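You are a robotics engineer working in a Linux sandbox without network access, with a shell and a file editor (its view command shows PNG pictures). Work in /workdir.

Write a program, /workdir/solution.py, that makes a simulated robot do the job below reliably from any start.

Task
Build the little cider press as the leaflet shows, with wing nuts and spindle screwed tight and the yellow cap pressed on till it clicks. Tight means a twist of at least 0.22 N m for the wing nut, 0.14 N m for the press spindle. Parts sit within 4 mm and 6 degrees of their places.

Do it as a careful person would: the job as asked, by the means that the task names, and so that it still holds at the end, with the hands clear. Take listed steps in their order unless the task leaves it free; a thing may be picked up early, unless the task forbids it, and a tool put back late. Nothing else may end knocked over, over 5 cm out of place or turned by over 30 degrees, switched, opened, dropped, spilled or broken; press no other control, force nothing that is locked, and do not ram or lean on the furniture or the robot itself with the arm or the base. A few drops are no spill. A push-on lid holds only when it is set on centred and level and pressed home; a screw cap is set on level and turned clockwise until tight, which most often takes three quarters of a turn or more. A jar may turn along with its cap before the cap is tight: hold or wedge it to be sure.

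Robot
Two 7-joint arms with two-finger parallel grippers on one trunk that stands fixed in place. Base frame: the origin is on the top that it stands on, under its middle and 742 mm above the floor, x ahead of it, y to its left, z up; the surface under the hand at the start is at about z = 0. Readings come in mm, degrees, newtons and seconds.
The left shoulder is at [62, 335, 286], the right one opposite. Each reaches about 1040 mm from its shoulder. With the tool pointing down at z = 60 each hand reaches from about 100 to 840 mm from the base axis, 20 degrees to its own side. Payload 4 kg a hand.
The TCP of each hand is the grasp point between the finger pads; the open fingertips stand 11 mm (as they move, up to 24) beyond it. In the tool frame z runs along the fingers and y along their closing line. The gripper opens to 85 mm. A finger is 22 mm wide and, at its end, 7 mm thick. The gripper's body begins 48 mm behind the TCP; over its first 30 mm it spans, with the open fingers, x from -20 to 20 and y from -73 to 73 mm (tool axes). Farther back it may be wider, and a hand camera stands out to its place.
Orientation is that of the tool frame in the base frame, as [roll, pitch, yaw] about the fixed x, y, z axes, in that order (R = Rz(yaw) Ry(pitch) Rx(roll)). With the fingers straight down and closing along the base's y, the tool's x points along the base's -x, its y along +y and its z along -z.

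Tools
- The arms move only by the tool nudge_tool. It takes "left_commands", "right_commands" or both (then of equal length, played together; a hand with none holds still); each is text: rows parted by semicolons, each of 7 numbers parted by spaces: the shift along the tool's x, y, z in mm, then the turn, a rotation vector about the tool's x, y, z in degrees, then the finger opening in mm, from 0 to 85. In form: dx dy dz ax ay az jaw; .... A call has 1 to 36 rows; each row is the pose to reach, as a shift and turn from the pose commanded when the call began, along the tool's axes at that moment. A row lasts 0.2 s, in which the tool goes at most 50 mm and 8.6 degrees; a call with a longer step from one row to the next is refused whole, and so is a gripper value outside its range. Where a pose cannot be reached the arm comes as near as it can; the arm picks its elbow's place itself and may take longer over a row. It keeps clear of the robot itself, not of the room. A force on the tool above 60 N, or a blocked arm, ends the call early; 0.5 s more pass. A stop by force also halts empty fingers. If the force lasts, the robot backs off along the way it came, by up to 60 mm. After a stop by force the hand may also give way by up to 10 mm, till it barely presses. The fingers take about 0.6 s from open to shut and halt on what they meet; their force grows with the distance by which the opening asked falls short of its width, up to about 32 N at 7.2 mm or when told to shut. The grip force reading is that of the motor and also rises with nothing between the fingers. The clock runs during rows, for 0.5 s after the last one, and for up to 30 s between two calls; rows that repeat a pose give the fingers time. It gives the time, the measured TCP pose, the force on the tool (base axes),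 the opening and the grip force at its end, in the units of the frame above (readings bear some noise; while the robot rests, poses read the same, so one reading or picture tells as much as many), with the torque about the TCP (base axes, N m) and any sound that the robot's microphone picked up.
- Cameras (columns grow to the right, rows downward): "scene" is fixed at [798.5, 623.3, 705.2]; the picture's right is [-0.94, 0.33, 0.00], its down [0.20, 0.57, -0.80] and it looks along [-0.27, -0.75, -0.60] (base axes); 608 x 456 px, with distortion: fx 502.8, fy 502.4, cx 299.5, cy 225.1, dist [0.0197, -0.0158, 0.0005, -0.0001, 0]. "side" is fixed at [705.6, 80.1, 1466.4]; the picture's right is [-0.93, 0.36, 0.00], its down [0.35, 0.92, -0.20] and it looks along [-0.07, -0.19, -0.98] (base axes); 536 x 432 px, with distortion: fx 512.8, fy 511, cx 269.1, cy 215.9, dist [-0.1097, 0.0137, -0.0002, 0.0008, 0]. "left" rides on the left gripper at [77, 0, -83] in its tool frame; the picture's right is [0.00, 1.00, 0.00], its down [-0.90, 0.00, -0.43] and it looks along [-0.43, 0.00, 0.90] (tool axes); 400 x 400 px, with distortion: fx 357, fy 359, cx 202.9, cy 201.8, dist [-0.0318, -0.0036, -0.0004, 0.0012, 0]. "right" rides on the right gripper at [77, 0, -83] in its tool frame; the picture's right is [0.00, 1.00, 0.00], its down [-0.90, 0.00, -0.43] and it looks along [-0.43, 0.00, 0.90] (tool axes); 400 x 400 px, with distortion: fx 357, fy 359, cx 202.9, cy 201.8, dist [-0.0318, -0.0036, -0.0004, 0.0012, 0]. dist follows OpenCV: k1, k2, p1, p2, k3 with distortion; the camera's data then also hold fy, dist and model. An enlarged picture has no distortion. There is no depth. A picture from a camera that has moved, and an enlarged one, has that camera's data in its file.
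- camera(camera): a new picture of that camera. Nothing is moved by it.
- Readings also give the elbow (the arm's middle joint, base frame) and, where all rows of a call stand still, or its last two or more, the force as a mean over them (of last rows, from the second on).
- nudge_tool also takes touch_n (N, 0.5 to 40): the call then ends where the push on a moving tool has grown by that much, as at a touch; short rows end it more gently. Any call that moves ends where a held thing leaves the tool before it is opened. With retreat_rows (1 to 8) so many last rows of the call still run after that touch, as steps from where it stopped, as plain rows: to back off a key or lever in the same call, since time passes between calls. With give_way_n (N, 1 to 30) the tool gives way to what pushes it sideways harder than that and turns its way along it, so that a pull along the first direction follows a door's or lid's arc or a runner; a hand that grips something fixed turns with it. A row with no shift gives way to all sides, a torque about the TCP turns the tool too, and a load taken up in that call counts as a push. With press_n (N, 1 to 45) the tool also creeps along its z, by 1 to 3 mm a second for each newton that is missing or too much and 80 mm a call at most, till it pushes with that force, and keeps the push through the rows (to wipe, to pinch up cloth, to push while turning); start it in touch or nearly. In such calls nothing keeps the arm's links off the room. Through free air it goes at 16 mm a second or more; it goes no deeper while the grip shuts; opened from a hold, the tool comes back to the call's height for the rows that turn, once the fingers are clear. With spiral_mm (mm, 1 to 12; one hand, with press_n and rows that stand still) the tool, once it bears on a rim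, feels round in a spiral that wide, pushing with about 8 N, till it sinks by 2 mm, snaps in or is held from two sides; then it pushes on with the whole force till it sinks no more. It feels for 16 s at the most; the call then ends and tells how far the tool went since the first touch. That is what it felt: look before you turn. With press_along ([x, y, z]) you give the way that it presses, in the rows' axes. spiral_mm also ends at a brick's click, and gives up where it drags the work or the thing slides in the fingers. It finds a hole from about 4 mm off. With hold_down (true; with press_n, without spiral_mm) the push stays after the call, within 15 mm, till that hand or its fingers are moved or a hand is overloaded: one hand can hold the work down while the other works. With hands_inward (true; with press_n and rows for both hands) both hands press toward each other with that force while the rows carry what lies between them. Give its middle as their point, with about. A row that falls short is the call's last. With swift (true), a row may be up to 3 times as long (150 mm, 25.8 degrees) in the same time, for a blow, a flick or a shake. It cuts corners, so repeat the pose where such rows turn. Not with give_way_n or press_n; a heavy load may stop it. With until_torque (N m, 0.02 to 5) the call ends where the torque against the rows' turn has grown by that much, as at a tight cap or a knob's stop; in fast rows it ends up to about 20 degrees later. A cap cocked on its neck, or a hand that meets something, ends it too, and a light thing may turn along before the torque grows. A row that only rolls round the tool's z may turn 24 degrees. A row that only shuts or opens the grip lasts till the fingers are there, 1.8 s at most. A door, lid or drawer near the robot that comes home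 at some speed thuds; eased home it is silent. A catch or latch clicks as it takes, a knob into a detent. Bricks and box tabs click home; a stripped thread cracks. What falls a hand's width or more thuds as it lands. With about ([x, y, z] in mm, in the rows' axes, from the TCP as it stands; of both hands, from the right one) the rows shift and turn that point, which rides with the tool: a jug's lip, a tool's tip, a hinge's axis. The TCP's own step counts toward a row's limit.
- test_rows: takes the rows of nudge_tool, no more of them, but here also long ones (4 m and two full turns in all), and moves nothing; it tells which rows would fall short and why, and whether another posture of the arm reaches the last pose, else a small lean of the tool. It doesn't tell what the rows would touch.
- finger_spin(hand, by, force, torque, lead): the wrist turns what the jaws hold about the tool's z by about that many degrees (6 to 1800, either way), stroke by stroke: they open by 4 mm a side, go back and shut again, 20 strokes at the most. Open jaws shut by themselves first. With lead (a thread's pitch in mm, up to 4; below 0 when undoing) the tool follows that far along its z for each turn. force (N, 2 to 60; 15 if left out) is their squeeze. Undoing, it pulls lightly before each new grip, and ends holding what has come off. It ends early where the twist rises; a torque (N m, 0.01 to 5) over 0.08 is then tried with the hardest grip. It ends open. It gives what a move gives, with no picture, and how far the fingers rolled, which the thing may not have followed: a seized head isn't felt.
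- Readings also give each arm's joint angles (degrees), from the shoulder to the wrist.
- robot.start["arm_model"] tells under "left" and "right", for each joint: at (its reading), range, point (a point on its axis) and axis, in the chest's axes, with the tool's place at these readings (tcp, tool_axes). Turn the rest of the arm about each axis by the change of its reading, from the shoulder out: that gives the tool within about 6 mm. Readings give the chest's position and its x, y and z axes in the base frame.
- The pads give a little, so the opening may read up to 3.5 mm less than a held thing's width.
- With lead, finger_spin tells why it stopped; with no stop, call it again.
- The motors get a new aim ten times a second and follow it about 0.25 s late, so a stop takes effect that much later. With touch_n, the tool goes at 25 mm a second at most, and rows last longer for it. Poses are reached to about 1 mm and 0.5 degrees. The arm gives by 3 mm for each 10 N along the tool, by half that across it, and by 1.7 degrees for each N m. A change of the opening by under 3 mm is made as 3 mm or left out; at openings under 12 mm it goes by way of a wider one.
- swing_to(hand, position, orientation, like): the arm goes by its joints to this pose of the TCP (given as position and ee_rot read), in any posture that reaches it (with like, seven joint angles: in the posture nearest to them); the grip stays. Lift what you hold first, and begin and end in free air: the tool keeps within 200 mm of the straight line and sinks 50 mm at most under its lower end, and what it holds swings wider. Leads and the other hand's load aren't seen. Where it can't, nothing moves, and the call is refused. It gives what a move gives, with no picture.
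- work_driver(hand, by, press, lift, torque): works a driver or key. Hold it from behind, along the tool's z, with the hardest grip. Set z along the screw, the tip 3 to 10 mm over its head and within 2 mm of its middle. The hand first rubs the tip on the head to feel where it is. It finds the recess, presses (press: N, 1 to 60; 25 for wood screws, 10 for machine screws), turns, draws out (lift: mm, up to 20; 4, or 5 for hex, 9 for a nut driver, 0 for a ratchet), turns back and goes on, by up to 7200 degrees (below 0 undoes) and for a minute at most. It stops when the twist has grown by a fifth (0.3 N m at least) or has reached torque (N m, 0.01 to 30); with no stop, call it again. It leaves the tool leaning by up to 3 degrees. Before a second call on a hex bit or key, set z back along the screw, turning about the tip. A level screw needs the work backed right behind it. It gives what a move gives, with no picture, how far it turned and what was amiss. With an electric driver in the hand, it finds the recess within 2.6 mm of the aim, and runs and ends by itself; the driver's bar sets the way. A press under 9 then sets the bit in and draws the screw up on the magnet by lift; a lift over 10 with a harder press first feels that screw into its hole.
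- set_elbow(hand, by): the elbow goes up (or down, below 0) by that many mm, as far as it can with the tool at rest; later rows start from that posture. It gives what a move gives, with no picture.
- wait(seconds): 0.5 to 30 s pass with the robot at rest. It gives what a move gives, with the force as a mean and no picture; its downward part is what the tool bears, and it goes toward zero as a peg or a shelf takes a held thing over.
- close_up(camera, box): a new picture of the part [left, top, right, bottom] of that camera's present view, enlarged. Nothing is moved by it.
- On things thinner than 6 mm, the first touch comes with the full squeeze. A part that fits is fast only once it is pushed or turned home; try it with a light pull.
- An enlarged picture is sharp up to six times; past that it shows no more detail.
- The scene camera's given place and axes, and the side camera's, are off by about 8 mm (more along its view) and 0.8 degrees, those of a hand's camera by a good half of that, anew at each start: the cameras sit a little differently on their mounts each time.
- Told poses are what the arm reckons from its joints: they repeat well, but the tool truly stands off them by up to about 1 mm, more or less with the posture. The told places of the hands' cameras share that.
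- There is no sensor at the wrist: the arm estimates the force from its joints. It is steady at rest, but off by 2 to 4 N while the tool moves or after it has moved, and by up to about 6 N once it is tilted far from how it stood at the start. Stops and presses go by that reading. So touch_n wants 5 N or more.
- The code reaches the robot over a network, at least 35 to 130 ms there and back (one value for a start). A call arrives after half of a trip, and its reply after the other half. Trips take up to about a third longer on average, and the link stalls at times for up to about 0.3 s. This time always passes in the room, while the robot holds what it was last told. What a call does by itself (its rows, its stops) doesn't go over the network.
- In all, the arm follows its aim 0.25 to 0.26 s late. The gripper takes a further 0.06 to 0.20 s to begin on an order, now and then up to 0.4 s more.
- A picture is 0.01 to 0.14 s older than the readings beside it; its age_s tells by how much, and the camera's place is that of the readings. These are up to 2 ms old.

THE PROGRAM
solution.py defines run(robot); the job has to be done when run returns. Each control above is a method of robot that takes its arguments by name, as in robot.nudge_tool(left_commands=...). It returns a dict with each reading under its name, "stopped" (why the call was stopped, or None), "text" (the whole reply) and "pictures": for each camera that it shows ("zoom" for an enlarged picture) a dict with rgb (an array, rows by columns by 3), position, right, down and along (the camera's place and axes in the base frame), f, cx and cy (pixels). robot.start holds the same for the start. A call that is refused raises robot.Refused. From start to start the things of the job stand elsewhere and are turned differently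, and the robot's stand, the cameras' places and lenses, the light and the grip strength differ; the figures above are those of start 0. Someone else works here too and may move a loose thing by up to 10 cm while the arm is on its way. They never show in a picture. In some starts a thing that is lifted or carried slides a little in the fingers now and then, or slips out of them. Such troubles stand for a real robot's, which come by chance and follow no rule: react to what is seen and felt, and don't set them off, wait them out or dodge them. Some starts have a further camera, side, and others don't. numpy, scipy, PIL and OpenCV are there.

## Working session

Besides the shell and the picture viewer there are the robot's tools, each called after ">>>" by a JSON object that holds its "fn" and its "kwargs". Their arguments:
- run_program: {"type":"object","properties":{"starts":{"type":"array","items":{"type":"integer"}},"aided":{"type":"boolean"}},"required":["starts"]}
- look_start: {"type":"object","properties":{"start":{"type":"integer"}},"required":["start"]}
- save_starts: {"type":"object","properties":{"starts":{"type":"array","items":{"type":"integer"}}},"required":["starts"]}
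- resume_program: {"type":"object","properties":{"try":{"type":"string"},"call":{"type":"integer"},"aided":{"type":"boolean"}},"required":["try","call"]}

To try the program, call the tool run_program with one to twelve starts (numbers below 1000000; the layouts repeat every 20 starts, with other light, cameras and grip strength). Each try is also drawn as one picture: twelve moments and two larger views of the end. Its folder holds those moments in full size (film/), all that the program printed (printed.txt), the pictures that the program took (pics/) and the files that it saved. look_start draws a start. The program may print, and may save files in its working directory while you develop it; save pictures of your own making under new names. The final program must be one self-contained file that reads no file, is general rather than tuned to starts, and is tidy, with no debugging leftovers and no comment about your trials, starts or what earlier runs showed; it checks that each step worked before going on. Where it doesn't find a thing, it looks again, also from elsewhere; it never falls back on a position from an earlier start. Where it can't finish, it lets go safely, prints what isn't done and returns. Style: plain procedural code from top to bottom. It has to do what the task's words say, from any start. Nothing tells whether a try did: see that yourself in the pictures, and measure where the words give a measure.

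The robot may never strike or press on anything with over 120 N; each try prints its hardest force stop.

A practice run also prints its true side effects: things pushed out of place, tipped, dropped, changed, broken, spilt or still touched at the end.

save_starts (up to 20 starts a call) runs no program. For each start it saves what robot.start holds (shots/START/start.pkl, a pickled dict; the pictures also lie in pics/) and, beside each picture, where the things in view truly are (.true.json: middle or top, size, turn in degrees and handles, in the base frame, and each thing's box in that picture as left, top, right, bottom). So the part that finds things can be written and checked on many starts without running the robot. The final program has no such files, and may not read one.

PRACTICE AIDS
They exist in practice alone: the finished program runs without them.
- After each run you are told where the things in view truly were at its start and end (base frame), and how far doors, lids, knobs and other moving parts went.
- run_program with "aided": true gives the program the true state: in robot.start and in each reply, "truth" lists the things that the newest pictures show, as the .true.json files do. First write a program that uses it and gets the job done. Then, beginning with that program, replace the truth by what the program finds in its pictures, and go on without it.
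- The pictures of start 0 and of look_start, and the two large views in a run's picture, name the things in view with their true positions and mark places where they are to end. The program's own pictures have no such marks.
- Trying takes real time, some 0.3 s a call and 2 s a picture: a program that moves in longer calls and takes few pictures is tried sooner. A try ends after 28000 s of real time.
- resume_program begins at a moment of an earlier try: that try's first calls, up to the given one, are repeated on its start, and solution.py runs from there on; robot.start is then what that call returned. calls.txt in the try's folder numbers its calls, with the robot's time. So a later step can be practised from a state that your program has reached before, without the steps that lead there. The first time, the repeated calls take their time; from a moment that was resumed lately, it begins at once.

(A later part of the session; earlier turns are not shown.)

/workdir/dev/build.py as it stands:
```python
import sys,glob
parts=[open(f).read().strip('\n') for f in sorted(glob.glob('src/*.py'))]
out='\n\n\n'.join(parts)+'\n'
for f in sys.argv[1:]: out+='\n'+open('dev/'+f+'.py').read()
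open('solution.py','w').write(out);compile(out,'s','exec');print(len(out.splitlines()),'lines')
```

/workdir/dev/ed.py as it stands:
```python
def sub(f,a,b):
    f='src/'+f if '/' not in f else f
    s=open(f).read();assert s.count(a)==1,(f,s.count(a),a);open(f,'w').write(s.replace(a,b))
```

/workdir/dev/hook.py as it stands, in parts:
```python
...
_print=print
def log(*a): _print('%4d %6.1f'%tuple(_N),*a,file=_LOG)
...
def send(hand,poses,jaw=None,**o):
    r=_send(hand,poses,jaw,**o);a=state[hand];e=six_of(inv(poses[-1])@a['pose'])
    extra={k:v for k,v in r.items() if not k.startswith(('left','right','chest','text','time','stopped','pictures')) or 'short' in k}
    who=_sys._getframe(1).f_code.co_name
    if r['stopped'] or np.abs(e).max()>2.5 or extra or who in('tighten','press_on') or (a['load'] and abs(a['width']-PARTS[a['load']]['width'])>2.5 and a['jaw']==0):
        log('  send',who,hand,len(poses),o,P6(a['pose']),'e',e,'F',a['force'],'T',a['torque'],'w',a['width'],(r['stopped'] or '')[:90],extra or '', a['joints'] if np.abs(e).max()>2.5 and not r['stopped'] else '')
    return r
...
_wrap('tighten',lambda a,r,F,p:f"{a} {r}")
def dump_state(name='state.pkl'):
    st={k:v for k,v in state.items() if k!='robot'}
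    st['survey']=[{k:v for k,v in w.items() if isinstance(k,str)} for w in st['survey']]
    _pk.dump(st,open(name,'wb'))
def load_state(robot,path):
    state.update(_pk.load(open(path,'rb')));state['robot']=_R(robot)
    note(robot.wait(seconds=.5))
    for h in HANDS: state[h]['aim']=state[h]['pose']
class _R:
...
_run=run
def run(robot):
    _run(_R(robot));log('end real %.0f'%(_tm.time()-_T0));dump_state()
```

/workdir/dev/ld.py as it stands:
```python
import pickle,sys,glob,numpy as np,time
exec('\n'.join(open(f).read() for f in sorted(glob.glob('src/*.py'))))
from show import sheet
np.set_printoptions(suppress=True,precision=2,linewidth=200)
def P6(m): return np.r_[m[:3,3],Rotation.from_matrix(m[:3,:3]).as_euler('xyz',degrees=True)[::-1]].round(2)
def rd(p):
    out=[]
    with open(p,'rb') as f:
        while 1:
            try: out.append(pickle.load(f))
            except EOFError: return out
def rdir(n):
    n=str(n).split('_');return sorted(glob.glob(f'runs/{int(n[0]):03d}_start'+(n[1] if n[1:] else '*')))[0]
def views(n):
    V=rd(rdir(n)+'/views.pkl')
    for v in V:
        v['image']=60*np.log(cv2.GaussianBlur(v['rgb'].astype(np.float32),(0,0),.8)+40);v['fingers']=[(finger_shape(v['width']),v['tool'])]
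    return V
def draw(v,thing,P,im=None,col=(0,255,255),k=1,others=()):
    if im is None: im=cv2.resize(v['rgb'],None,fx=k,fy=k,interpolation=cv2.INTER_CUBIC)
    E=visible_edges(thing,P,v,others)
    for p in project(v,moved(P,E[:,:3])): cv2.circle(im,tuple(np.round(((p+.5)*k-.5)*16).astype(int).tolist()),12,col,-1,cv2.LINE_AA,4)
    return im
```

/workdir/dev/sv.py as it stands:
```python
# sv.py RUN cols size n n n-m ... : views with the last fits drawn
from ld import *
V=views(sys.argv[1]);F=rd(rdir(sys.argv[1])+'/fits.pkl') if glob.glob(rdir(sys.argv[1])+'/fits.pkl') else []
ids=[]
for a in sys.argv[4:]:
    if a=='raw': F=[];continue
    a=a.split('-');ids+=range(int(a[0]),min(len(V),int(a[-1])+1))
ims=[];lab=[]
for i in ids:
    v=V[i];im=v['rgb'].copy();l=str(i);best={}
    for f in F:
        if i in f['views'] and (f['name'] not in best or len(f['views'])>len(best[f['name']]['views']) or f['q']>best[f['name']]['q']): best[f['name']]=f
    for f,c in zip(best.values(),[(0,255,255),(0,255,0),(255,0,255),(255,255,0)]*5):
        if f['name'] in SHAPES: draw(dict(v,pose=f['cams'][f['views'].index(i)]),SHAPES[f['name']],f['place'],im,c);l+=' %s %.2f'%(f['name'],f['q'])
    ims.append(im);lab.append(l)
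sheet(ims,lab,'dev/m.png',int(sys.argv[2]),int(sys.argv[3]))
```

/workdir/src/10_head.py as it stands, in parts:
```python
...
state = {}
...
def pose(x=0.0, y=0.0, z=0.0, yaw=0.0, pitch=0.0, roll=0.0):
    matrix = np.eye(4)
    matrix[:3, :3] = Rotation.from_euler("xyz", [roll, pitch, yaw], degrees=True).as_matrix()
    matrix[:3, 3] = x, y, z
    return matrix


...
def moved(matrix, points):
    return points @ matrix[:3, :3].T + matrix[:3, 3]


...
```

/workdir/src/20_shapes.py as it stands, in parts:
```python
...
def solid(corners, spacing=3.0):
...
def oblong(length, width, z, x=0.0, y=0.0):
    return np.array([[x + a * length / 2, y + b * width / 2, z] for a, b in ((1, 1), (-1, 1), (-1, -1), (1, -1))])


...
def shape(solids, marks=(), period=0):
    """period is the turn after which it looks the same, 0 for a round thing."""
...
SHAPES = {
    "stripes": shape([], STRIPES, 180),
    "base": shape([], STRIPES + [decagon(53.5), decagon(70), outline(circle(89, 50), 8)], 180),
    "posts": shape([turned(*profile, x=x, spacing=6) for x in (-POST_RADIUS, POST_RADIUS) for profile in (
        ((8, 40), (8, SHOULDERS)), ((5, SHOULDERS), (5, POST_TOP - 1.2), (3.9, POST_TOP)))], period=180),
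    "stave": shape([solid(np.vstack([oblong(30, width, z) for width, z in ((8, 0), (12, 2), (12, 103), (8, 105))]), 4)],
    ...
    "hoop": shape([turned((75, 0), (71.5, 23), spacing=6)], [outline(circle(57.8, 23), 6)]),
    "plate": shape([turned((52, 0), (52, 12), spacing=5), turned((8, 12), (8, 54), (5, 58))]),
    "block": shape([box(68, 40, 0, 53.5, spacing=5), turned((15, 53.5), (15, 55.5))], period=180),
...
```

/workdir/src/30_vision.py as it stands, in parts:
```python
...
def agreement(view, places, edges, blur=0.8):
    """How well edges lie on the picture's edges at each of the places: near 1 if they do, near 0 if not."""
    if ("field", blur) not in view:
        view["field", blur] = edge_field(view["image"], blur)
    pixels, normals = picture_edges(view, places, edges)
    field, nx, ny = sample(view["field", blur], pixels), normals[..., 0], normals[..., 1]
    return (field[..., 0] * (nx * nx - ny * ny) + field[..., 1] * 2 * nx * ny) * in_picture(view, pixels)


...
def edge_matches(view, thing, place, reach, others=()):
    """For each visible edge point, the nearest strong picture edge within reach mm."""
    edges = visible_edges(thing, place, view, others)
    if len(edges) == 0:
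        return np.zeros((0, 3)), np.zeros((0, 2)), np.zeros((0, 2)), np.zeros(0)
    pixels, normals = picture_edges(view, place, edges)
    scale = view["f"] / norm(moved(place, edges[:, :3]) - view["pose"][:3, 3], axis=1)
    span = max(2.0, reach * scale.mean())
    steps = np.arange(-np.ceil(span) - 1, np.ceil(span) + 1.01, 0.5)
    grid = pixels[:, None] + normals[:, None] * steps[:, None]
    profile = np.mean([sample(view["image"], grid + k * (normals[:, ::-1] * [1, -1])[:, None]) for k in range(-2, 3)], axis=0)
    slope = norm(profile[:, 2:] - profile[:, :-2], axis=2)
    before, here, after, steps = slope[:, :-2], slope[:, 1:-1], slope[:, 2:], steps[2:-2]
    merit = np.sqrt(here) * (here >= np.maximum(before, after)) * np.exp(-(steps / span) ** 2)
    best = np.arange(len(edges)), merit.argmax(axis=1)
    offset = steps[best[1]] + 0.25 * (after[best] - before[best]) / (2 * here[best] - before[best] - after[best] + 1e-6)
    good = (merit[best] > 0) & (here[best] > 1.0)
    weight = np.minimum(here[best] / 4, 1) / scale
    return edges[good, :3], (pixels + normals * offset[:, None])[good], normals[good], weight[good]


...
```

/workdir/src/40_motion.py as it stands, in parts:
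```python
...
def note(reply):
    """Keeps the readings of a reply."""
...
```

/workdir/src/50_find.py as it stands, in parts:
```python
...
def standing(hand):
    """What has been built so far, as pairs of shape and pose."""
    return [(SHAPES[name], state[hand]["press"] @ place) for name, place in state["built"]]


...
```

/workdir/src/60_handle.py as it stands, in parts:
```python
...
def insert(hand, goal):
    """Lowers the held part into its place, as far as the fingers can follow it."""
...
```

```bash
cd /workdir; cut -c1-260 runs/019_start0/log.txt; ls -la --time-style=full-iso runs/019_start0 runs/019_start5 | grep -E 'log|film|state_'
```

```text
  37   55.6 calibrate right True [ 454.65 -144.82    0.     90.14    0.      0.  ] [ 1.29 -2.77 -5.15  0.6   0.1  -0.26]
  66   94.3 calibrate left True [ 454.69 -145.36    0.     89.97    0.      0.  ] [2.44 5.16 3.8  0.01 0.21 0.  ]
  92  130.4 spot stave [([559, -438], 180), ([559, -392], 0), ([626, -392], 2), ([627, -438], 179), ([559, -483], 3), ([560, -530], 0), ([559, -346], 180), ([626, -346], 180), ([631, -530], 180)] q [0.6, 0.57, 0.56, 0.55, 0.52, 0.51, 0.51, 0.5, 0.4, 0.36, 0.31
  92  130.4 spot hoop [([430, -435], 180)] q [0.98, 0.31]
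  92  130.4 spot plate [([409, 85], 180)] q [0.71, 0.42, 0.37, 0.3, 0.29, 0.29, 0.25, 0.21]
  92  130.4 spot block [([395, 220], 90)] q [0.88, 0.3, 0.28, 0.17, 0.17, 0.16, 0.15, 0.13]
  92  130.4 spot beam [([615, -145], 90)] q [1.05, 0.59, 0.53, 0.44, 0.32, 0.25, 0.24, 0.24]
  92  130.4 spot nut [([605, 205], 88), ([605, 130], 114)] q [0.52, 0.34, 0.2, 0.17, 0.15, 0.14, 0.13, 0.11]
  92  130.4 spot spindle [([605, 55], 178)] q [0.46, 0.21, 0.09, 0.09, 0.08, 0.02, -0.02, -0.04]
  92  130.4 spot handle [([515, 114], 90)] q [0.74, 0.34, 0.33, 0.3, 0.29, 0.25, 0.23, 0.18]
  92  130.4 spot cap [([515, 245], 180)] q [0.84, 0.49, 0.43, 0.4, 0.38, 0.34, 0.31, 0.19]
  92  130.4 ===== stave real 163
  92  130.4 plan stave right [ 559.35 -437.63  128.62  -90.25    0.   -180.  ]
  96  168.9 inspect right stave [ 558.94 -437.81   12.      0.24    0.      0.  ] d [-0.4  -0.18  0.    0.    0.    0.49] v[25] q0.86 0.86 0.41
 104  182.8 measure_hold right stave w 30.0 d [ 0.38  0.2  -0.01  0.13  0.5   0.04] free [ 1.42  0.36 -1.27  0.22  0.03  0.04] v[26] q0.95 0.97 0.97 0.97 0.80 0.95 0.80
 106  185.2 insert right at [ 0.45  0.46 13.99  0.6   0.12 -0.16]
 110  188.6 locate right stave [ 0.13  0.17 -1.55 -0.18  0.06  0.01] v[27] q0.78 0.78 0.78
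 110  188.6 ===== stave real 227
 110  188.6 plan stave right [ 559.21 -391.79  128.62  -89.81    0.    180.  ]
 114  196.8 inspect right stave [ 558.94 -391.61   12.      0.12    0.      0.  ] d [-0.27  0.18  0.    0.    0.   -0.07] v[28] q0.88 0.88 0.35
 121  207.1 measure_hold right stave w 30.0 d [ 0.32  0.13 -0.01 -0.09 -0.4   0.03] free [ 1.03  0.08 -0.8  -0.12 -0.66 -0.03] v[29] q1.01 1.02 1.02 1.02 1.00 1.02 0.85
 123  209.5 insert right at [ 0.12  0.05 13.1  -0.6  -0.09  0.2 ]
 127  212.9 locate right stave [-0.29  0.05 -0.33 -0.1  -0.01 -0.19] v[30] q0.83 0.84 0.83
 127  212.9 ===== stave real 268
 127  212.9 plan stave right [ 626.32 -391.81  128.62  -88.42    0.   -180.  ]
 130  217.7 inspect right stave [ 627.01 -391.71   12.      0.47    0.      0.  ] d [ 0.7   0.08  0.    0.    0.   -1.11] v[31] q0.79 0.79 0.38
 137  228.4 measure_hold right stave w 30.0 d [ 2.87  0.01 -2.51 -0.01 -0.98 -0.24] free [ 2.87  0.01 -2.51 -0.01 -0.98 -0.24] v[32] q0.89 1.02 1.01 1.02 1.02 1.02 1.02
 140  231.6 insert right at [ 0.41  0.14 12.1   0.12  0.09 -0.01]
 144  235.0 locate right stave [-0.02 -0.01 -0.49 -0.23  0.06 -0.07] v[33] q0.62 0.61 0.62
 144  235.0 ===== stave real 301
 144  235.0 plan stave right [ 626.92 -437.75  128.62  -91.01    0.   -180.  ]
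 147  239.6 inspect right stave [ 626.89 -437.53   12.     -0.01    0.      0.  ] d [-0.04  0.22  0.    0.    0.    1.  ] v[34] q0.82 0.82 0.34
 155  251.5 measure_hold right stave w 30.0 d [ 0.22  0.07 -0.01 -0.   -0.18  0.07] free [ 3.34  0.39 -3.21  0.07 -1.95  0.17] v[35] q0.80 0.85 0.91 0.85 0.79 0.78 0.83
 157  253.9 insert right at [-0.09 -0.18 13.49 -0.18 -0.1   0.22]
 161  257.4 locate right stave [-0.03  0.04 -1.25 -0.42 -0.1  -0.17] v[36] q0.64 0.62 0.64
 161  257.4 ===== stave real 329
 161  257.4 plan stave right [ 559.25 -483.01  128.62  -87.37    0.    180.  ]
 164  263.0 inspect right stave [ 558.87 -483.61   12.      0.38    0.      0.  ] d [-0.4  -0.59  0.    0.    0.   -2.25] v[37] q0.79 0.78 0.35
 172  275.9 measure_hold right stave w 30.0 d [ 1.93  0.13 -1.84 -0.51 -0.68 -0.21] free [ 1.93  0.13 -1.84 -0.51 -0.68 -0.21] v[38] q0.87 0.99 0.94 0.98 0.94 0.92 0.96
 175  279.4   send <genexpr> right 3 {'touch_n': 7} [ 421.1 -191.7  172.7   54.3    0.6  179.4] e [ 0.25  0.66 -3.97  0.   -0.03  0.01] F [ 1.5 -0.1  0. ] T [-0.01  0.39  0.06] w 30.0 stopped in row 3 (right hand): the force on the tool changed by as much as w
 175  279.4 insert right at [-0.33 -0.5  15.85  0.02 -0.01 -0.06]
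 179  282.9 locate right stave [ 0.04  0.08 -1.05 -0.19 -0.19 -0.05] v[39] q0.63 0.62 0.63
 179  282.9 ===== stave real 369
 179  282.9 plan stave right [ 559.58 -529.8   128.62  -89.98    0.    180.  ]
 183  290.1 inspect right stave [ 558.92 -529.63   12.      0.09    0.      0.  ] d [-0.66  0.17  0.    0.    0.    0.07] v[40] q0.85 0.85 0.35
 191  304.0 measure_hold right stave w 30.0 d [ 0.03  0.18 -0.01 -0.08 -0.1   0.06] free [ 2.21  0.16 -2.55 -0.2  -0.82 -0.06] v[41] q0.80 0.90 0.84 0.91 0.88 0.67 0.67
 193  306.6 insert right at [ 0.35  0.18 13.69 -0.2   0.02  0.01]
 197  310.0 locate right stave [-0.1   0.02 -0.56 -0.38  0.36  0.15] v[42] q0.63 0.63 0.64
 197  310.0 ===== stave real 410
 197  310.0 plan stave right [ 558.89 -345.57  128.62  -90.31    0.   -180.  ]
 201  318.4 inspect right stave [ 558.82 -345.69   12.      0.25    0.      0.  ] d [-0.08 -0.12  0.    0.    0.    0.56] v[43] q0.83 0.83 0.31
 208  327.9 measure_hold right stave w 30.0 d [ 0.7  -0.12  0.01  0.26 -0.42  0.  ] free [ 0.97 -0.02 -0.27  0.36 -0.52  0.03] v[44] q1.06 1.06 1.06 0.82 0.82 0.81 1.06
 210  330.4 insert right at [-0.22  0.3  14.21 -0.32  0.26  0.21]
 214  333.8 locate right stave [-0.2   0.15  0.33  0.05  0.02 -0.1 ] v[45] q0.93 0.93 0.93
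 214  333.8 ===== stave real 447
 214  333.8 plan stave right [ 626.43 -345.85  128.62  -90.09    0.   -180.  ]
 217  337.4 inspect right stave [ 626.83 -345.75   12.      0.31    0.      0.  ] d [0.39 0.11 0.   0.   0.   0.4 ] v[46] q0.87 0.87 0.35
 224  348.0 measure_hold right stave w 30.0 d [ 0.2   0.52 -0.01 -0.18 -0.34 -0.02] free [ 1.61  0.15 -1.63 -0.34 -0.75 -0.14] v[47] q1.00 1.03 1.03 1.02 1.02 0.84 0.88
 226  350.6 insert right at [-0.32  0.02 14.1  -0.44 -0.27 -0.24]
 230  354.0 locate right stave [-0.23  0.12  0.75  0.15  0.02 -0.2 ] v[48] q0.74 0.74 0.74
 230  354.0 ===== stave real 480
 230  354.0 plan stave right [ 630.7  -529.9   128.62  -90.24    0.   -180.  ]
 233  358.8 inspect right stave [ 627.28 -529.39   12.      0.12    0.      0.  ] d [-3.42  0.49  0.    0.    0.    0.36] v[49] q0.48 0.89 0.27
 241  371.3 measure_hold right stave w 30.0 d [ 0.21  0.3   0.    0.36 -0.33  0.02] free [ 0.78  0.51 -0.6   0.52 -0.55  0.35] v[50] q0.85 0.88 0.88 0.85 0.87 0.65 0.87
 243  373.8 insert right at [-0.11  0.06 14.4  -0.33  0.36 -0.1 ]
 247  377.2 locate right stave [-0.08  0.15 -0.5   0.01  0.07  0.4 ] v[51] q0.72 0.72 0.72
 247  377.2 ===== stave real 512
 273  414.2 spot stave [([565, -372], 0), ([561, -445], 180), ([560, -396], 3), ([562, -497], 178), ([565, -417], 178), ([561, -518], 2)] q [0.45, 0.41, 0.4, 0.39, 0.39, 0.39, 0.39, 0.38, 0.38, 0.37, 0.35, 0.33, 0.29, 0.26]
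 273  414.2 plan stave right [ 565.15 -372.42  128.62  -89.92    0.   -180.  ]
 278  424.7 inspect right stave None d None v[60] q0.32 0.37 0.23
 284  433.4 spot stave [([626, -484], 0), ([621, -347], 2), ([570, -466], 179), ([571, -431], 3), ([626, -394], 179)] q [0.56, 0.49, 0.45, 0.41, 0.38, 0.38, 0.37, 0.35, 0.35, 0.34, 0.34, 0.33, 0.3, 0.27]
 284  433.4 ## Trying again: the stave is not where it was seen.
 284  433.4 plan stave right [ 626.36 -484.1   128.62  -89.89    0.    180.  ]
 288  440.8 inspect right stave [ 626.79 -483.52   12.     -0.02    0.      0.  ] d [ 0.43  0.58  0.    0.    0.   -0.13] v[63] q0.88 0.88 0.23
 296  454.0 measure_hold right stave w 30.0 d [ 0.34  0.42  0.01 -0.23 -0.44  0.01] free [ 1.78  0.41 -1.24 -0.34 -0.93  0.19] v[64] q0.81 0.84 0.76 0.75 0.83 0.81 0.64
 298  456.4 insert right at [-0.19 -0.03 14.12 -0.64 -0.23  0.05]
 302  459.9 locate right stave [-0.14  0.27 -0.04  0.05  0.13  0.03] v[65] q0.68 0.66 0.68
 302  459.9 ===== hoop real 607
 302  459.9 spot hoop [([430, -435], 0)] q [0.98, 0.31, 0.19, 0.18]
 302  459.9 plan hoop right [ 429.99 -500.3    47.37    0.      0.    180.  ]
 305  466.3 inspect right hoop [ 429.68 -434.53   12.      0.      0.      0.  ] d [-0.31  0.77  0.    0.    0.   -0.  ] v[66] q0.97 0.97 0.07
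 312  476.9 measure_hold right hoop w 15.1 d [-0.94  0.13  0.   -0.06  0.22 -0.  ] free [-1.11  0.12  0.01 -0.38  0.45 -0.  ] v[67] q0.89 0.91 0.91 0.92 0.87 0.89 0.92
 314  479.5 insert right at [-0.35  0.3  10.43 -0.24 -0.08  0.16]
 319  486.5 locate right hoop [-0.16 -0.22  0.39  0.18  0.32  0.  ] v[68] q1.12 1.12 1.12
 319  486.5 ===== plate real 647
 319  486.5 spot plate [([409, 85], 180)] q [0.68, 0.41, 0.39, 0.31, 0.3, 0.3, 0.25, 0.24]
 319  486.5 plan plate right [409.17  84.89  72.35  -0.     0.   180.  ]
 322  493.6 inspect right plate [409.2   85.22  12.    -0.     0.     0.  ] d [0.03 0.34 0.   0.   0.   0.  ] v[69] q0.60 0.60 0.06
 329  503.4 measure_hold right plate w 16.0 d [-2.03  0.07  2.18 -0.07  0.99 -0.  ] free [-2.03  0.07  2.18 -0.07  0.99 -0.  ] v[70] q0.64 0.82 0.81 0.82 0.59 0.61 0.62
 332  510.6   send <genexpr> right 22 {'touch_n': 7} [ 453.8 -144.5  118.1  -30.    -0.7  179.9] e [ 0.72  0.11 -5.16 -0.01 -0.14  0.02] F [ 2.4 -1.1 -1.7] T [0.11 0.57 0.08] w 16.0 stopped in row 22 (right hand): the force on the tool changed by as much as wa
 332  510.6 insert right at [ 0.64 -0.11  2.17 -0.03  0.29 -0.04]
drwxr-xr-x  2 agent agent     4096 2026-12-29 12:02:47.605887394 +0000 film
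-rw-r--r--  1 agent agent  1630676 1970-01-01 00:00:00.000000000 +0000 film.png
-rw-r--r--  1 agent agent     9451 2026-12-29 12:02:08.456959172 +0000 log.txt
-rw-r--r--  1 agent agent 24070836 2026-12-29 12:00:49.073883729 +0000 state_302.pkl
-rw-r--r--  1 agent agent 24071010 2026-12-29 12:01:29.557884981 +0000 state_319.pkl
-rw-r--r--  1 agent agent 24070395 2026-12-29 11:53:25.005869999 +0000 state_92.pkl
drwxr-xr-x  2 agent agent     4096 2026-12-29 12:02:23.397886646 +0000 film
-rw-r--r--  1 agent agent  1706098 1970-01-01 00:00:00.000000000 +0000 film.png
-rw-r--r--  1 agent agent     9301 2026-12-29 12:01:46.182919539 +0000 log.txt
-rw-r--r--  1 agent agent 24071579 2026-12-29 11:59:59.357882192 +0000 state_279.pkl
-rw-r--r--  1 agent agent 24071582 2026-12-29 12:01:03.265884168 +0000 state_315.pkl
-rw-r--r--  1 agent agent 24070550 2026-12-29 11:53:27.613870080 +0000 state_92.pkl
```

```bash
cd /workdir; cut -c1-260 runs/019_start5/log.txt | grep -v -E 'measure_hold|=====' 
```

```text
  37   55.8 calibrate left True [431.15  71.27   0.    45.04   0.     0.  ] [-2.3   3.44  0.88  0.24  0.37  0.27]
  66   94.3 calibrate right True [430.85  70.85   0.    44.74   0.     0.  ] [-0.45  2.91 -0.58  0.02  0.33  0.94]
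  92  131.3 spot stave [([232, -272], 128), ([280, -322], 135), ([329, -177], 136), ([376, -224], 135), ([361, -144], 136), ([311, -290], 137), ([409, -192], 135), ([360, -241], 40), ([296, -208], 134)] q [0.52, 0.51, 0.51, 0.5, 0.49, 0.43, 0.38, 0.38, 0.36, 0
  92  131.3 spot hoop [([208, -115], 0)] q [1.01, 0.34, 0.29, 0.23]
  92  131.3 spot plate [([562, 266], 180)] q [0.71, 0.36, 0.34, 0.31, 0.3, 0.27, 0.21, 0.19]
  92  131.3 spot block [([647, 372], 45)] q [0.96, 0.35, 0.33, 0.31, 0.31, 0.25, 0.2, 0.17]
  92  131.3 spot beam [([545, -42], 45)] q [1.03, 0.58, 0.53, 0.29, 0.24, 0.23, 0.17, 0.15]
  92  131.3 spot nut [([785, 213], 44), ([732, 160], 45)] q [0.46, 0.45, 0.24, 0.21, 0.19, 0.18, 0.16, 0.12]
  92  131.3 spot spindle [([679, 107], 50)] q [0.41, 0.25, 0.17, 0.13, 0.09, 0.08, 0.06, 0.01]
  92  131.3 spot handle [([657, 212], 45)] q [0.76, 0.44, 0.35, 0.32, 0.32, 0.27, 0.27, 0.26]
  92  131.3 spot cap [([749, 305], 180), ([787, 214], 180)] q [0.88, 0.65, 0.46, 0.35, 0.35, 0.28, 0.27, 0.16]
  92  131.3 plan stave left [ 231.94 -272.43  128.62 -141.56    0.   -180.  ]
  96  170.0 inspect left stave [ 232.75 -274.42   12.    135.06    0.      0.  ] d [-2.06  0.59  0.    0.    0.    6.63] v[25] q0.86 0.86 0.15
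 106  183.5 insert left at [ 0.18 -0.4  15.01  0.25  0.61 -0.04]
 110  186.8 locate left stave [-0.03 -0.14 -0.25  0.28 -0.13  0.07] v[27] q0.85 0.84 0.85
 110  186.8 plan stave right [ 280.06 -321.65  128.62   44.63    0.    180.  ]
 116  199.5 inspect right stave [ 279.88 -322.39   12.    134.58    0.      0.  ] d [-0.4   0.64  0.    0.    0.   -0.05] v[28] q0.58 0.59 0.19
 126  213.4 insert right at [-0.19  0.27 14.89 -0.26  0.12 -0.03]
 130  216.7 locate right stave [-0.05  0.33  0.05 -0.03  0.08 -0.11] v[30] q0.67 0.68 0.69
 130  216.7 plan stave right [ 328.98 -176.72  128.62   45.78    0.    180.  ]
 133  221.0 inspect right stave [ 329.29 -176.62   12.    134.79    0.      0.  ] d [-0.15 -0.29  0.    0.    0.   -0.99] v[31] q0.60 0.43 0.32
 142  233.6 insert right at [ 0.18  0.   12.21 -0.14  0.25  0.02]
 146  237.0 locate right stave [-0.05  0.02  0.49  0.07  0.28  0.1 ] v[33] q0.69 0.69 0.69
 146  237.0 plan stave right [ 376.38 -224.32  128.62   45.47    0.    180.  ]
 149  241.5 inspect right stave [ 377.59 -224.79   12.    134.69    0.      0.  ] d [-1.19 -0.51  0.    0.    0.   -0.77] v[34] q0.57 0.39 0.50
 159  254.8 insert right at [0.03 0.69 9.34 0.11 0.21 0.11]
 163  258.1 locate right stave [-0.09 -0.03 -1.13 -0.24  0.11 -0.16] v[36] q0.59 0.60 0.59
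 163  258.1 plan stave right [ 361.5  -144.42  128.62   45.98    0.    180.  ]
 166  262.7 inspect right stave [ 362.12 -144.74   12.    134.86    0.      0.  ] d [-0.67 -0.2   0.    0.    0.   -1.12] v[37] q0.62 0.62 0.36
 176  275.0 insert right at [-0.22  0.4  10.26  0.2  -0.13  0.05]
 180  278.8 locate right stave [ 0.04  0.08 -0.92 -0.18 -0.18 -0.06] v[39] q0.55 0.56 0.55
 180  278.8 plan stave right [ 311.27 -290.27  128.62   46.76    0.    180.  ]
 183  283.3 inspect right stave [ 312.42 -289.95   12.    134.92    0.      0.  ] d [-0.62 -1.02  0.    0.    0.   -1.84] v[40] q0.61 0.61 0.41
 193  296.7 insert right at [-0.1  -0.1  10.7  -0.05 -0.09  0.06]
 197  300.2 locate right stave [ 0.14  0.1  -0.86 -0.05 -0.19  0.1 ] v[42] q0.58 0.57 0.57
 197  300.2 plan stave right [ 409.29 -192.18  128.62   44.76    0.    180.  ]
 200  303.9 inspect right stave [ 410.37 -192.78   12.    134.61    0.      0.  ] d [-1.18 -0.34  0.    0.    0.   -0.15] v[43] q0.65 0.21 0.65
 210  316.9 insert right at [-0.27  0.01 11.01 -0.1   0.22  0.19]
 214  320.4 locate right stave [-0.26 -0.07 -1.09 -0.23 -0.14 -0.43] v[45] q0.53 0.52 0.52
 214  320.4 plan stave right [ 360.32 -240.5   128.62  -49.89    0.    180.  ]
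 218  327.0 inspect right stave None d None v[46] q0.35 0.39 0.15
 224  335.4 spot stave [([265, -242], 138), ([297, -209], 136), ([345, -258], 134)] q [0.52, 0.51, 0.39, 0.31, 0.25, 0.22, 0.21, 0.2, 0.18, 0.18, 0.18, 0.15, 0.15, 0.14]
 224  335.4 ## Trying again: the stave is not where it was seen.
 224  335.4 plan stave left [ 265.26 -241.74  128.62 -131.96    0.   -180.  ]
 230  348.4 inspect left stave [ 265.5  -241.95   12.    135.26    0.      0.  ] d [-0.32 -0.    0.    0.    0.   -2.78] v[49] q0.78 0.78 0.33
 239  361.0 insert left at [ 0.3   0.28 13.5   0.28  0.19  0.05]
 243  364.5 locate left stave [ 0.04 -0.14 -0.16 -0.25  0.12 -0.03] v[51] q0.78 0.78 0.78
 243  364.5 plan stave left [ 297.31 -209.38  128.62 -133.61    0.    180.  ]
 246  369.0 inspect left stave [ 297.78 -209.51   12.    135.11    0.      0.  ] d [-0.43 -0.23  0.    0.    0.   -1.29] v[52] q0.77 0.77 0.50
 256  383.4 insert left at [-0.09  0.49 14.49  0.05 -0.14 -0.01]
 260  386.9 locate left stave [-0.26 -0.18 -0.91  0.14 -0.08  0.33] v[54] q0.66 0.68 0.67
 260  386.9 plan stave right [ 344.61 -257.77  128.62   44.14    0.    180.  ]
 265  397.3 inspect right stave [ 345.4  -257.81   12.    134.63    0.      0.  ] d [-0.57 -0.54  0.    0.    0.    0.49] v[55] q0.65 0.40 0.65
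 275  411.3 insert right at [0.05 0.28 9.99 0.08 0.03 0.03]
 279  414.8 locate right stave [ 0.02  0.15 -1.48 -0.07  0.12 -0.02] v[57] q0.71 0.70 0.69
 279  414.8 plan hoop right [264.43 -82.82  47.37 120.     0.   180.  ]
 283  421.8 inspect right hoop [ 208.17 -116.74   12.      0.      0.      0.  ] d [ 0.04 -1.42  0.    0.    0.    0.  ] v[58] q0.94 0.94 0.14
 288  428.1 ## Trying again: the hoop was not gripped.
 288  428.1 plan hoop right [240.67 -60.45  47.37 -30.     0.   180.  ]
 292  436.4 inspect right hoop None d None v[59] q-0.07 -0.00 -0.09
 298  445.5 spot hoop [([254, -87], 180)] q [1.02, 0.28, 0.28, 0.27, 0.19]
 298  445.5 ## Trying again: the hoop is not where it was seen.
 298  445.5 plan hoop right [221.64 -31.2   47.37  30.     0.   180.  ]
 301  451.3 inspect right hoop [254.13 -87.58  12.     0.     0.     0.  ] d [-0.01 -0.09  0.    0.    0.    0.  ] v[62] q0.82 0.82 0.04
 310  462.7 insert right at [-0.2   0.32 10.64 -0.08  0.06 -0.04]
 315  468.3 locate right hoop [ 0.66  0.97  0.08 -0.02  0.33  0.  ] v[64] q1.13 1.13 1.13
 315  468.3 plan plate left [561.61 266.01  72.35  -0.     0.   180.  ]
 320  478.0 inspect left plate [561.38 265.33  12.    -0.     0.     0.  ] d [-0.23 -0.68  0.    0.    0.   -0.  ] v[65] q0.74 0.74 0.11
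 330  495.7   send <genexpr> left 22 {'touch_n': 7} [431.1  71.8 118.1 -75.   -1.  180. ] e [ 0.67  0.03 -4.63  0.04 -0.03  0.17] F [ 0.2 -1.8  0.8] T [0.21 0.19 0.17] w 15.7 stopped in row 22 (left hand): the force on the tool changed by as much as was asked;
 330  495.7 insert left at [ 0.58  0.08  1.64 -0.01  0.02 -0.34]
```

View /workdir/runs/019_start5/film.png

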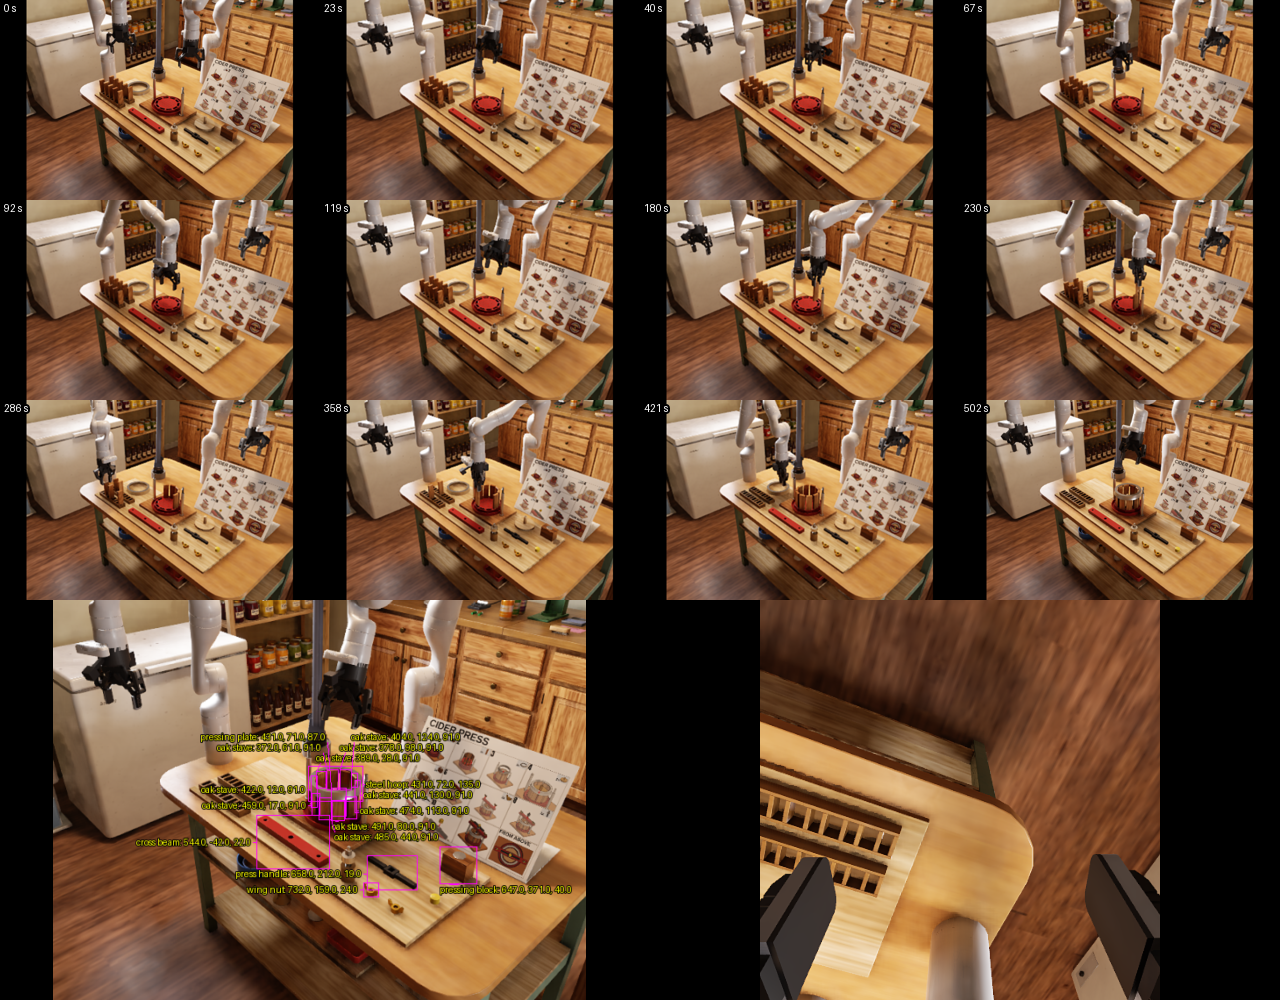

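```bash
cd /workdir; python3 dev/sv.py 19_5 5 300 28 29 30 34 35 43 46 58 59 62 63 64 65 66 67; cp dev/m.png dev/m1.png; python3 dev/sv.py 19_0 5 300 25 26 27 32 35 38 41 60 69 70
```

```text
(no output)
```

View /workdir/dev/m1.png

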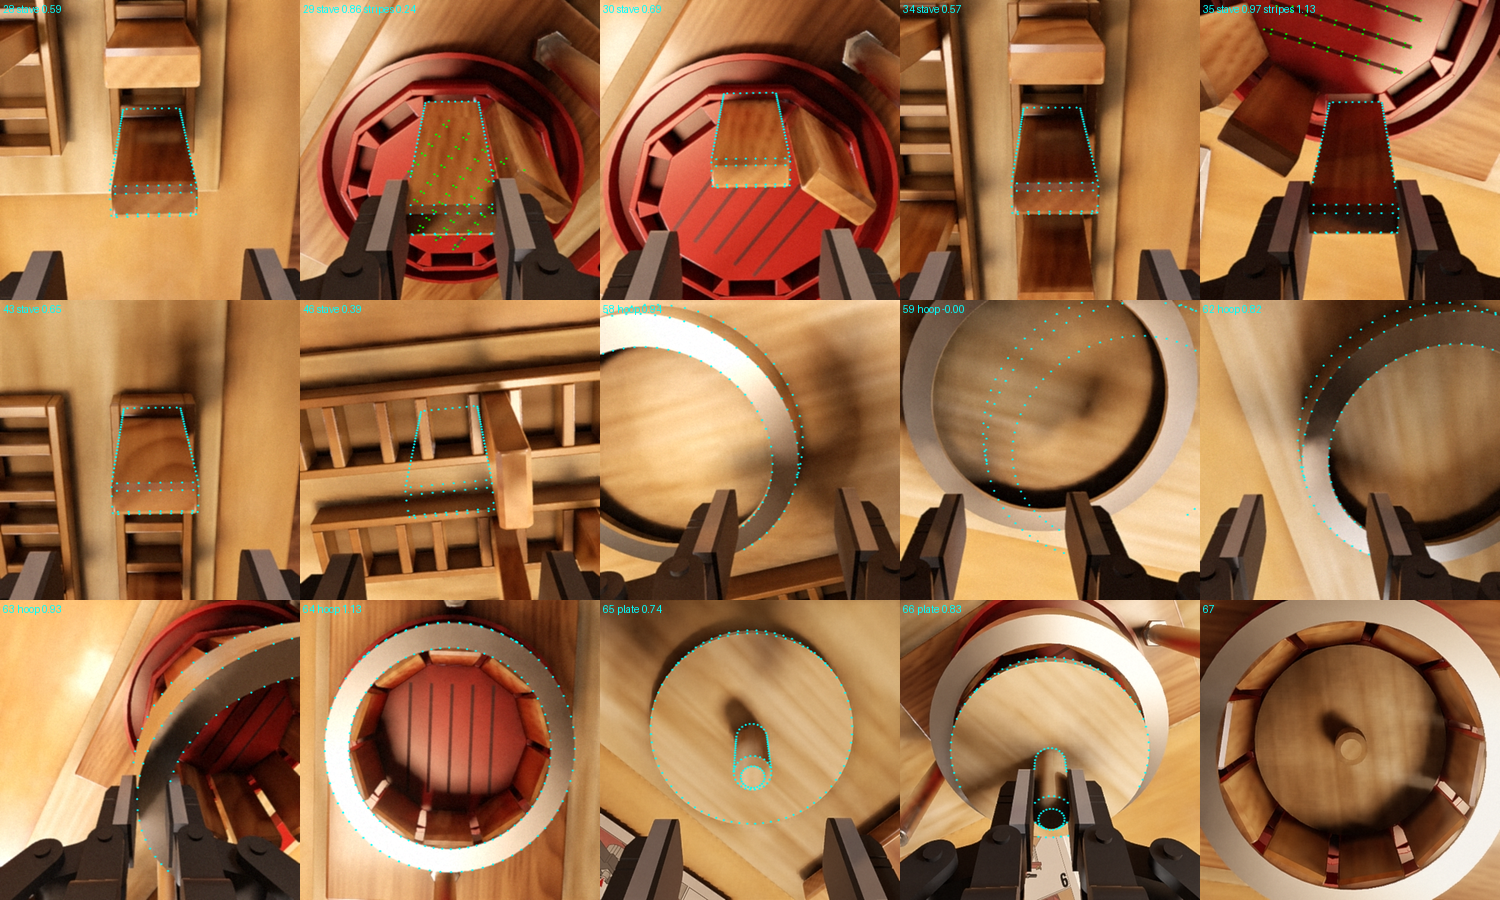

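View /workdir/dev/m.png

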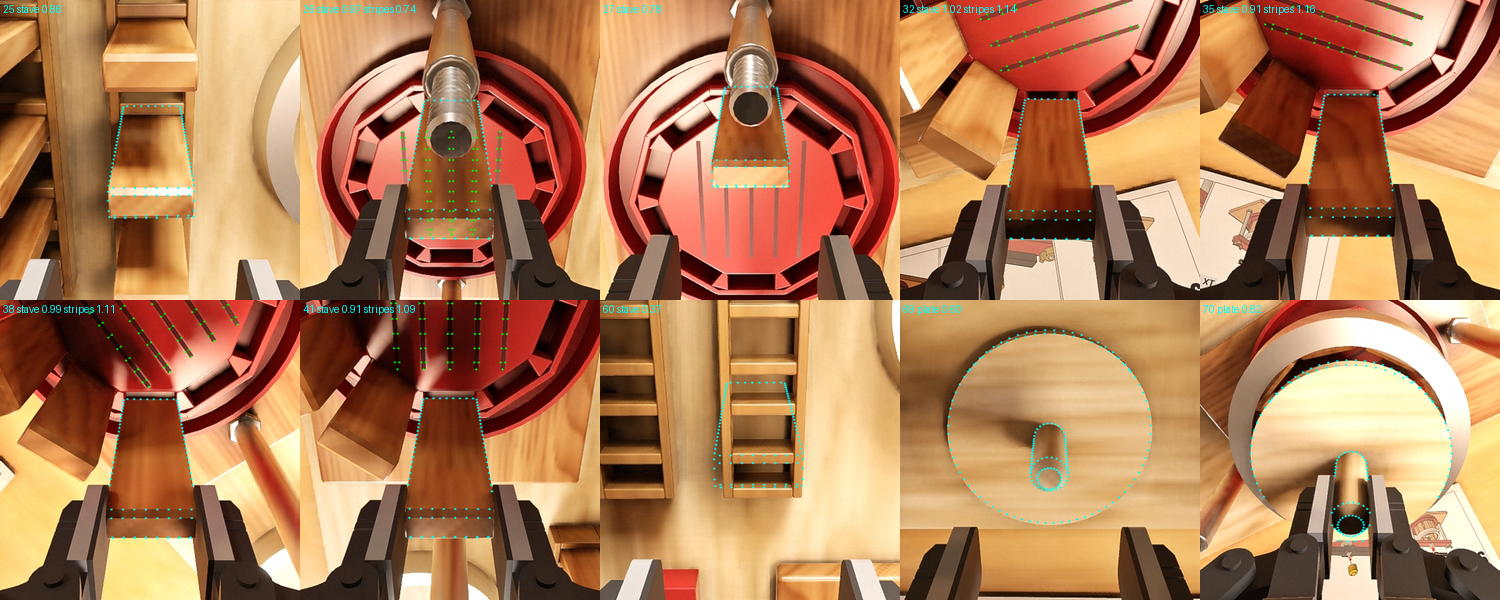

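```bash
cd /workdir
python3 - <<'E'
import sys;sys.path.insert(0,'dev')
from ed import sub
sub('20_shapes.py','''    "plate": shape(''','''    "hoop wall": shape([solid(moved(pose(yaw=yaw), np.r_[oblong(14, 34, 0, 65), oblong(14, 34, 23, 65)]), 9)
                        for yaw in range(0, 360, 30)]),
    "plate": shape(''')
sub('50_find.py','''    return [(SHAPES[name], state[hand]["press"] @ place) for name, place in state["built"]]''','''    return [(SHAPES.get(name + " wall", SHAPES[name]), state[hand]["press"] @ place) for name, place in state["built"]]''')
sub('30_vision.py','''    if ("field", blur) not in view:''','''    if len(edges) == 0:
        return np.zeros((len(places), 1))
    if ("field", blur) not in view:''')
sub('dev/hook.py','''{k:v for k,v in w.items() if isinstance(k,str)} for w''','''{k:v for k,v in w.items() if isinstance(k,str) and k!='image'} for w''')
sub('dev/hook.py','''    note(robot.wait(seconds=.5))''','''    for v in state['survey']: v['image']=60*np.log(cv2.GaussianBlur(v['rgb'].astype(np.float32),(0,0),.8)+40)
    note(robot.wait(seconds=.5))''')
sub('dev/hook.py','''    _run(_R(robot));log(''','''    try: _run(_R(robot))
    except Exception: log(_tb.format_exc());_print(_tb.format_exc()[-600:])
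    log(''')
sub('dev/hook.py','''def dump_state(''','''_screw=screw_down
def screw_down(*a):
    log('===== screw',a[0]);dump_state('state_%d.pkl'%_N[0]);return _screw(*a)
_press_on=press_on
def press_on(*a):
    log('===== press');dump_state('state_%d.pkl'%_N[0]);return _press_on(*a)
def dump_state(''')
sub('dev/hook.py',"who in('tighten','press_on')","who in('tighten','press_on') or (who=='roll' and jaw==0)")
sub('dev/hook.py',"(r['stopped'] or '')[:90]","(r['stopped'] or '')[:130].replace('the force on the tool changed by as much as was asked','touch')")
E
python3 dev/build.py hook; rm runs/019*/state_*.pkl; df -h . | tail -1
(for i in $(seq 1 200); do echo $(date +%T) $(free -m | sed -n 2p) $(pgrep -fc robot_link) $(ps -C python3,python -o rss= | tr '\n' ' '); sleep 20; done > dev/mem.txt 2>&1 &)
```

```text
1189 lines
/dev/vda        252G  2.0G   80G   3% /
```

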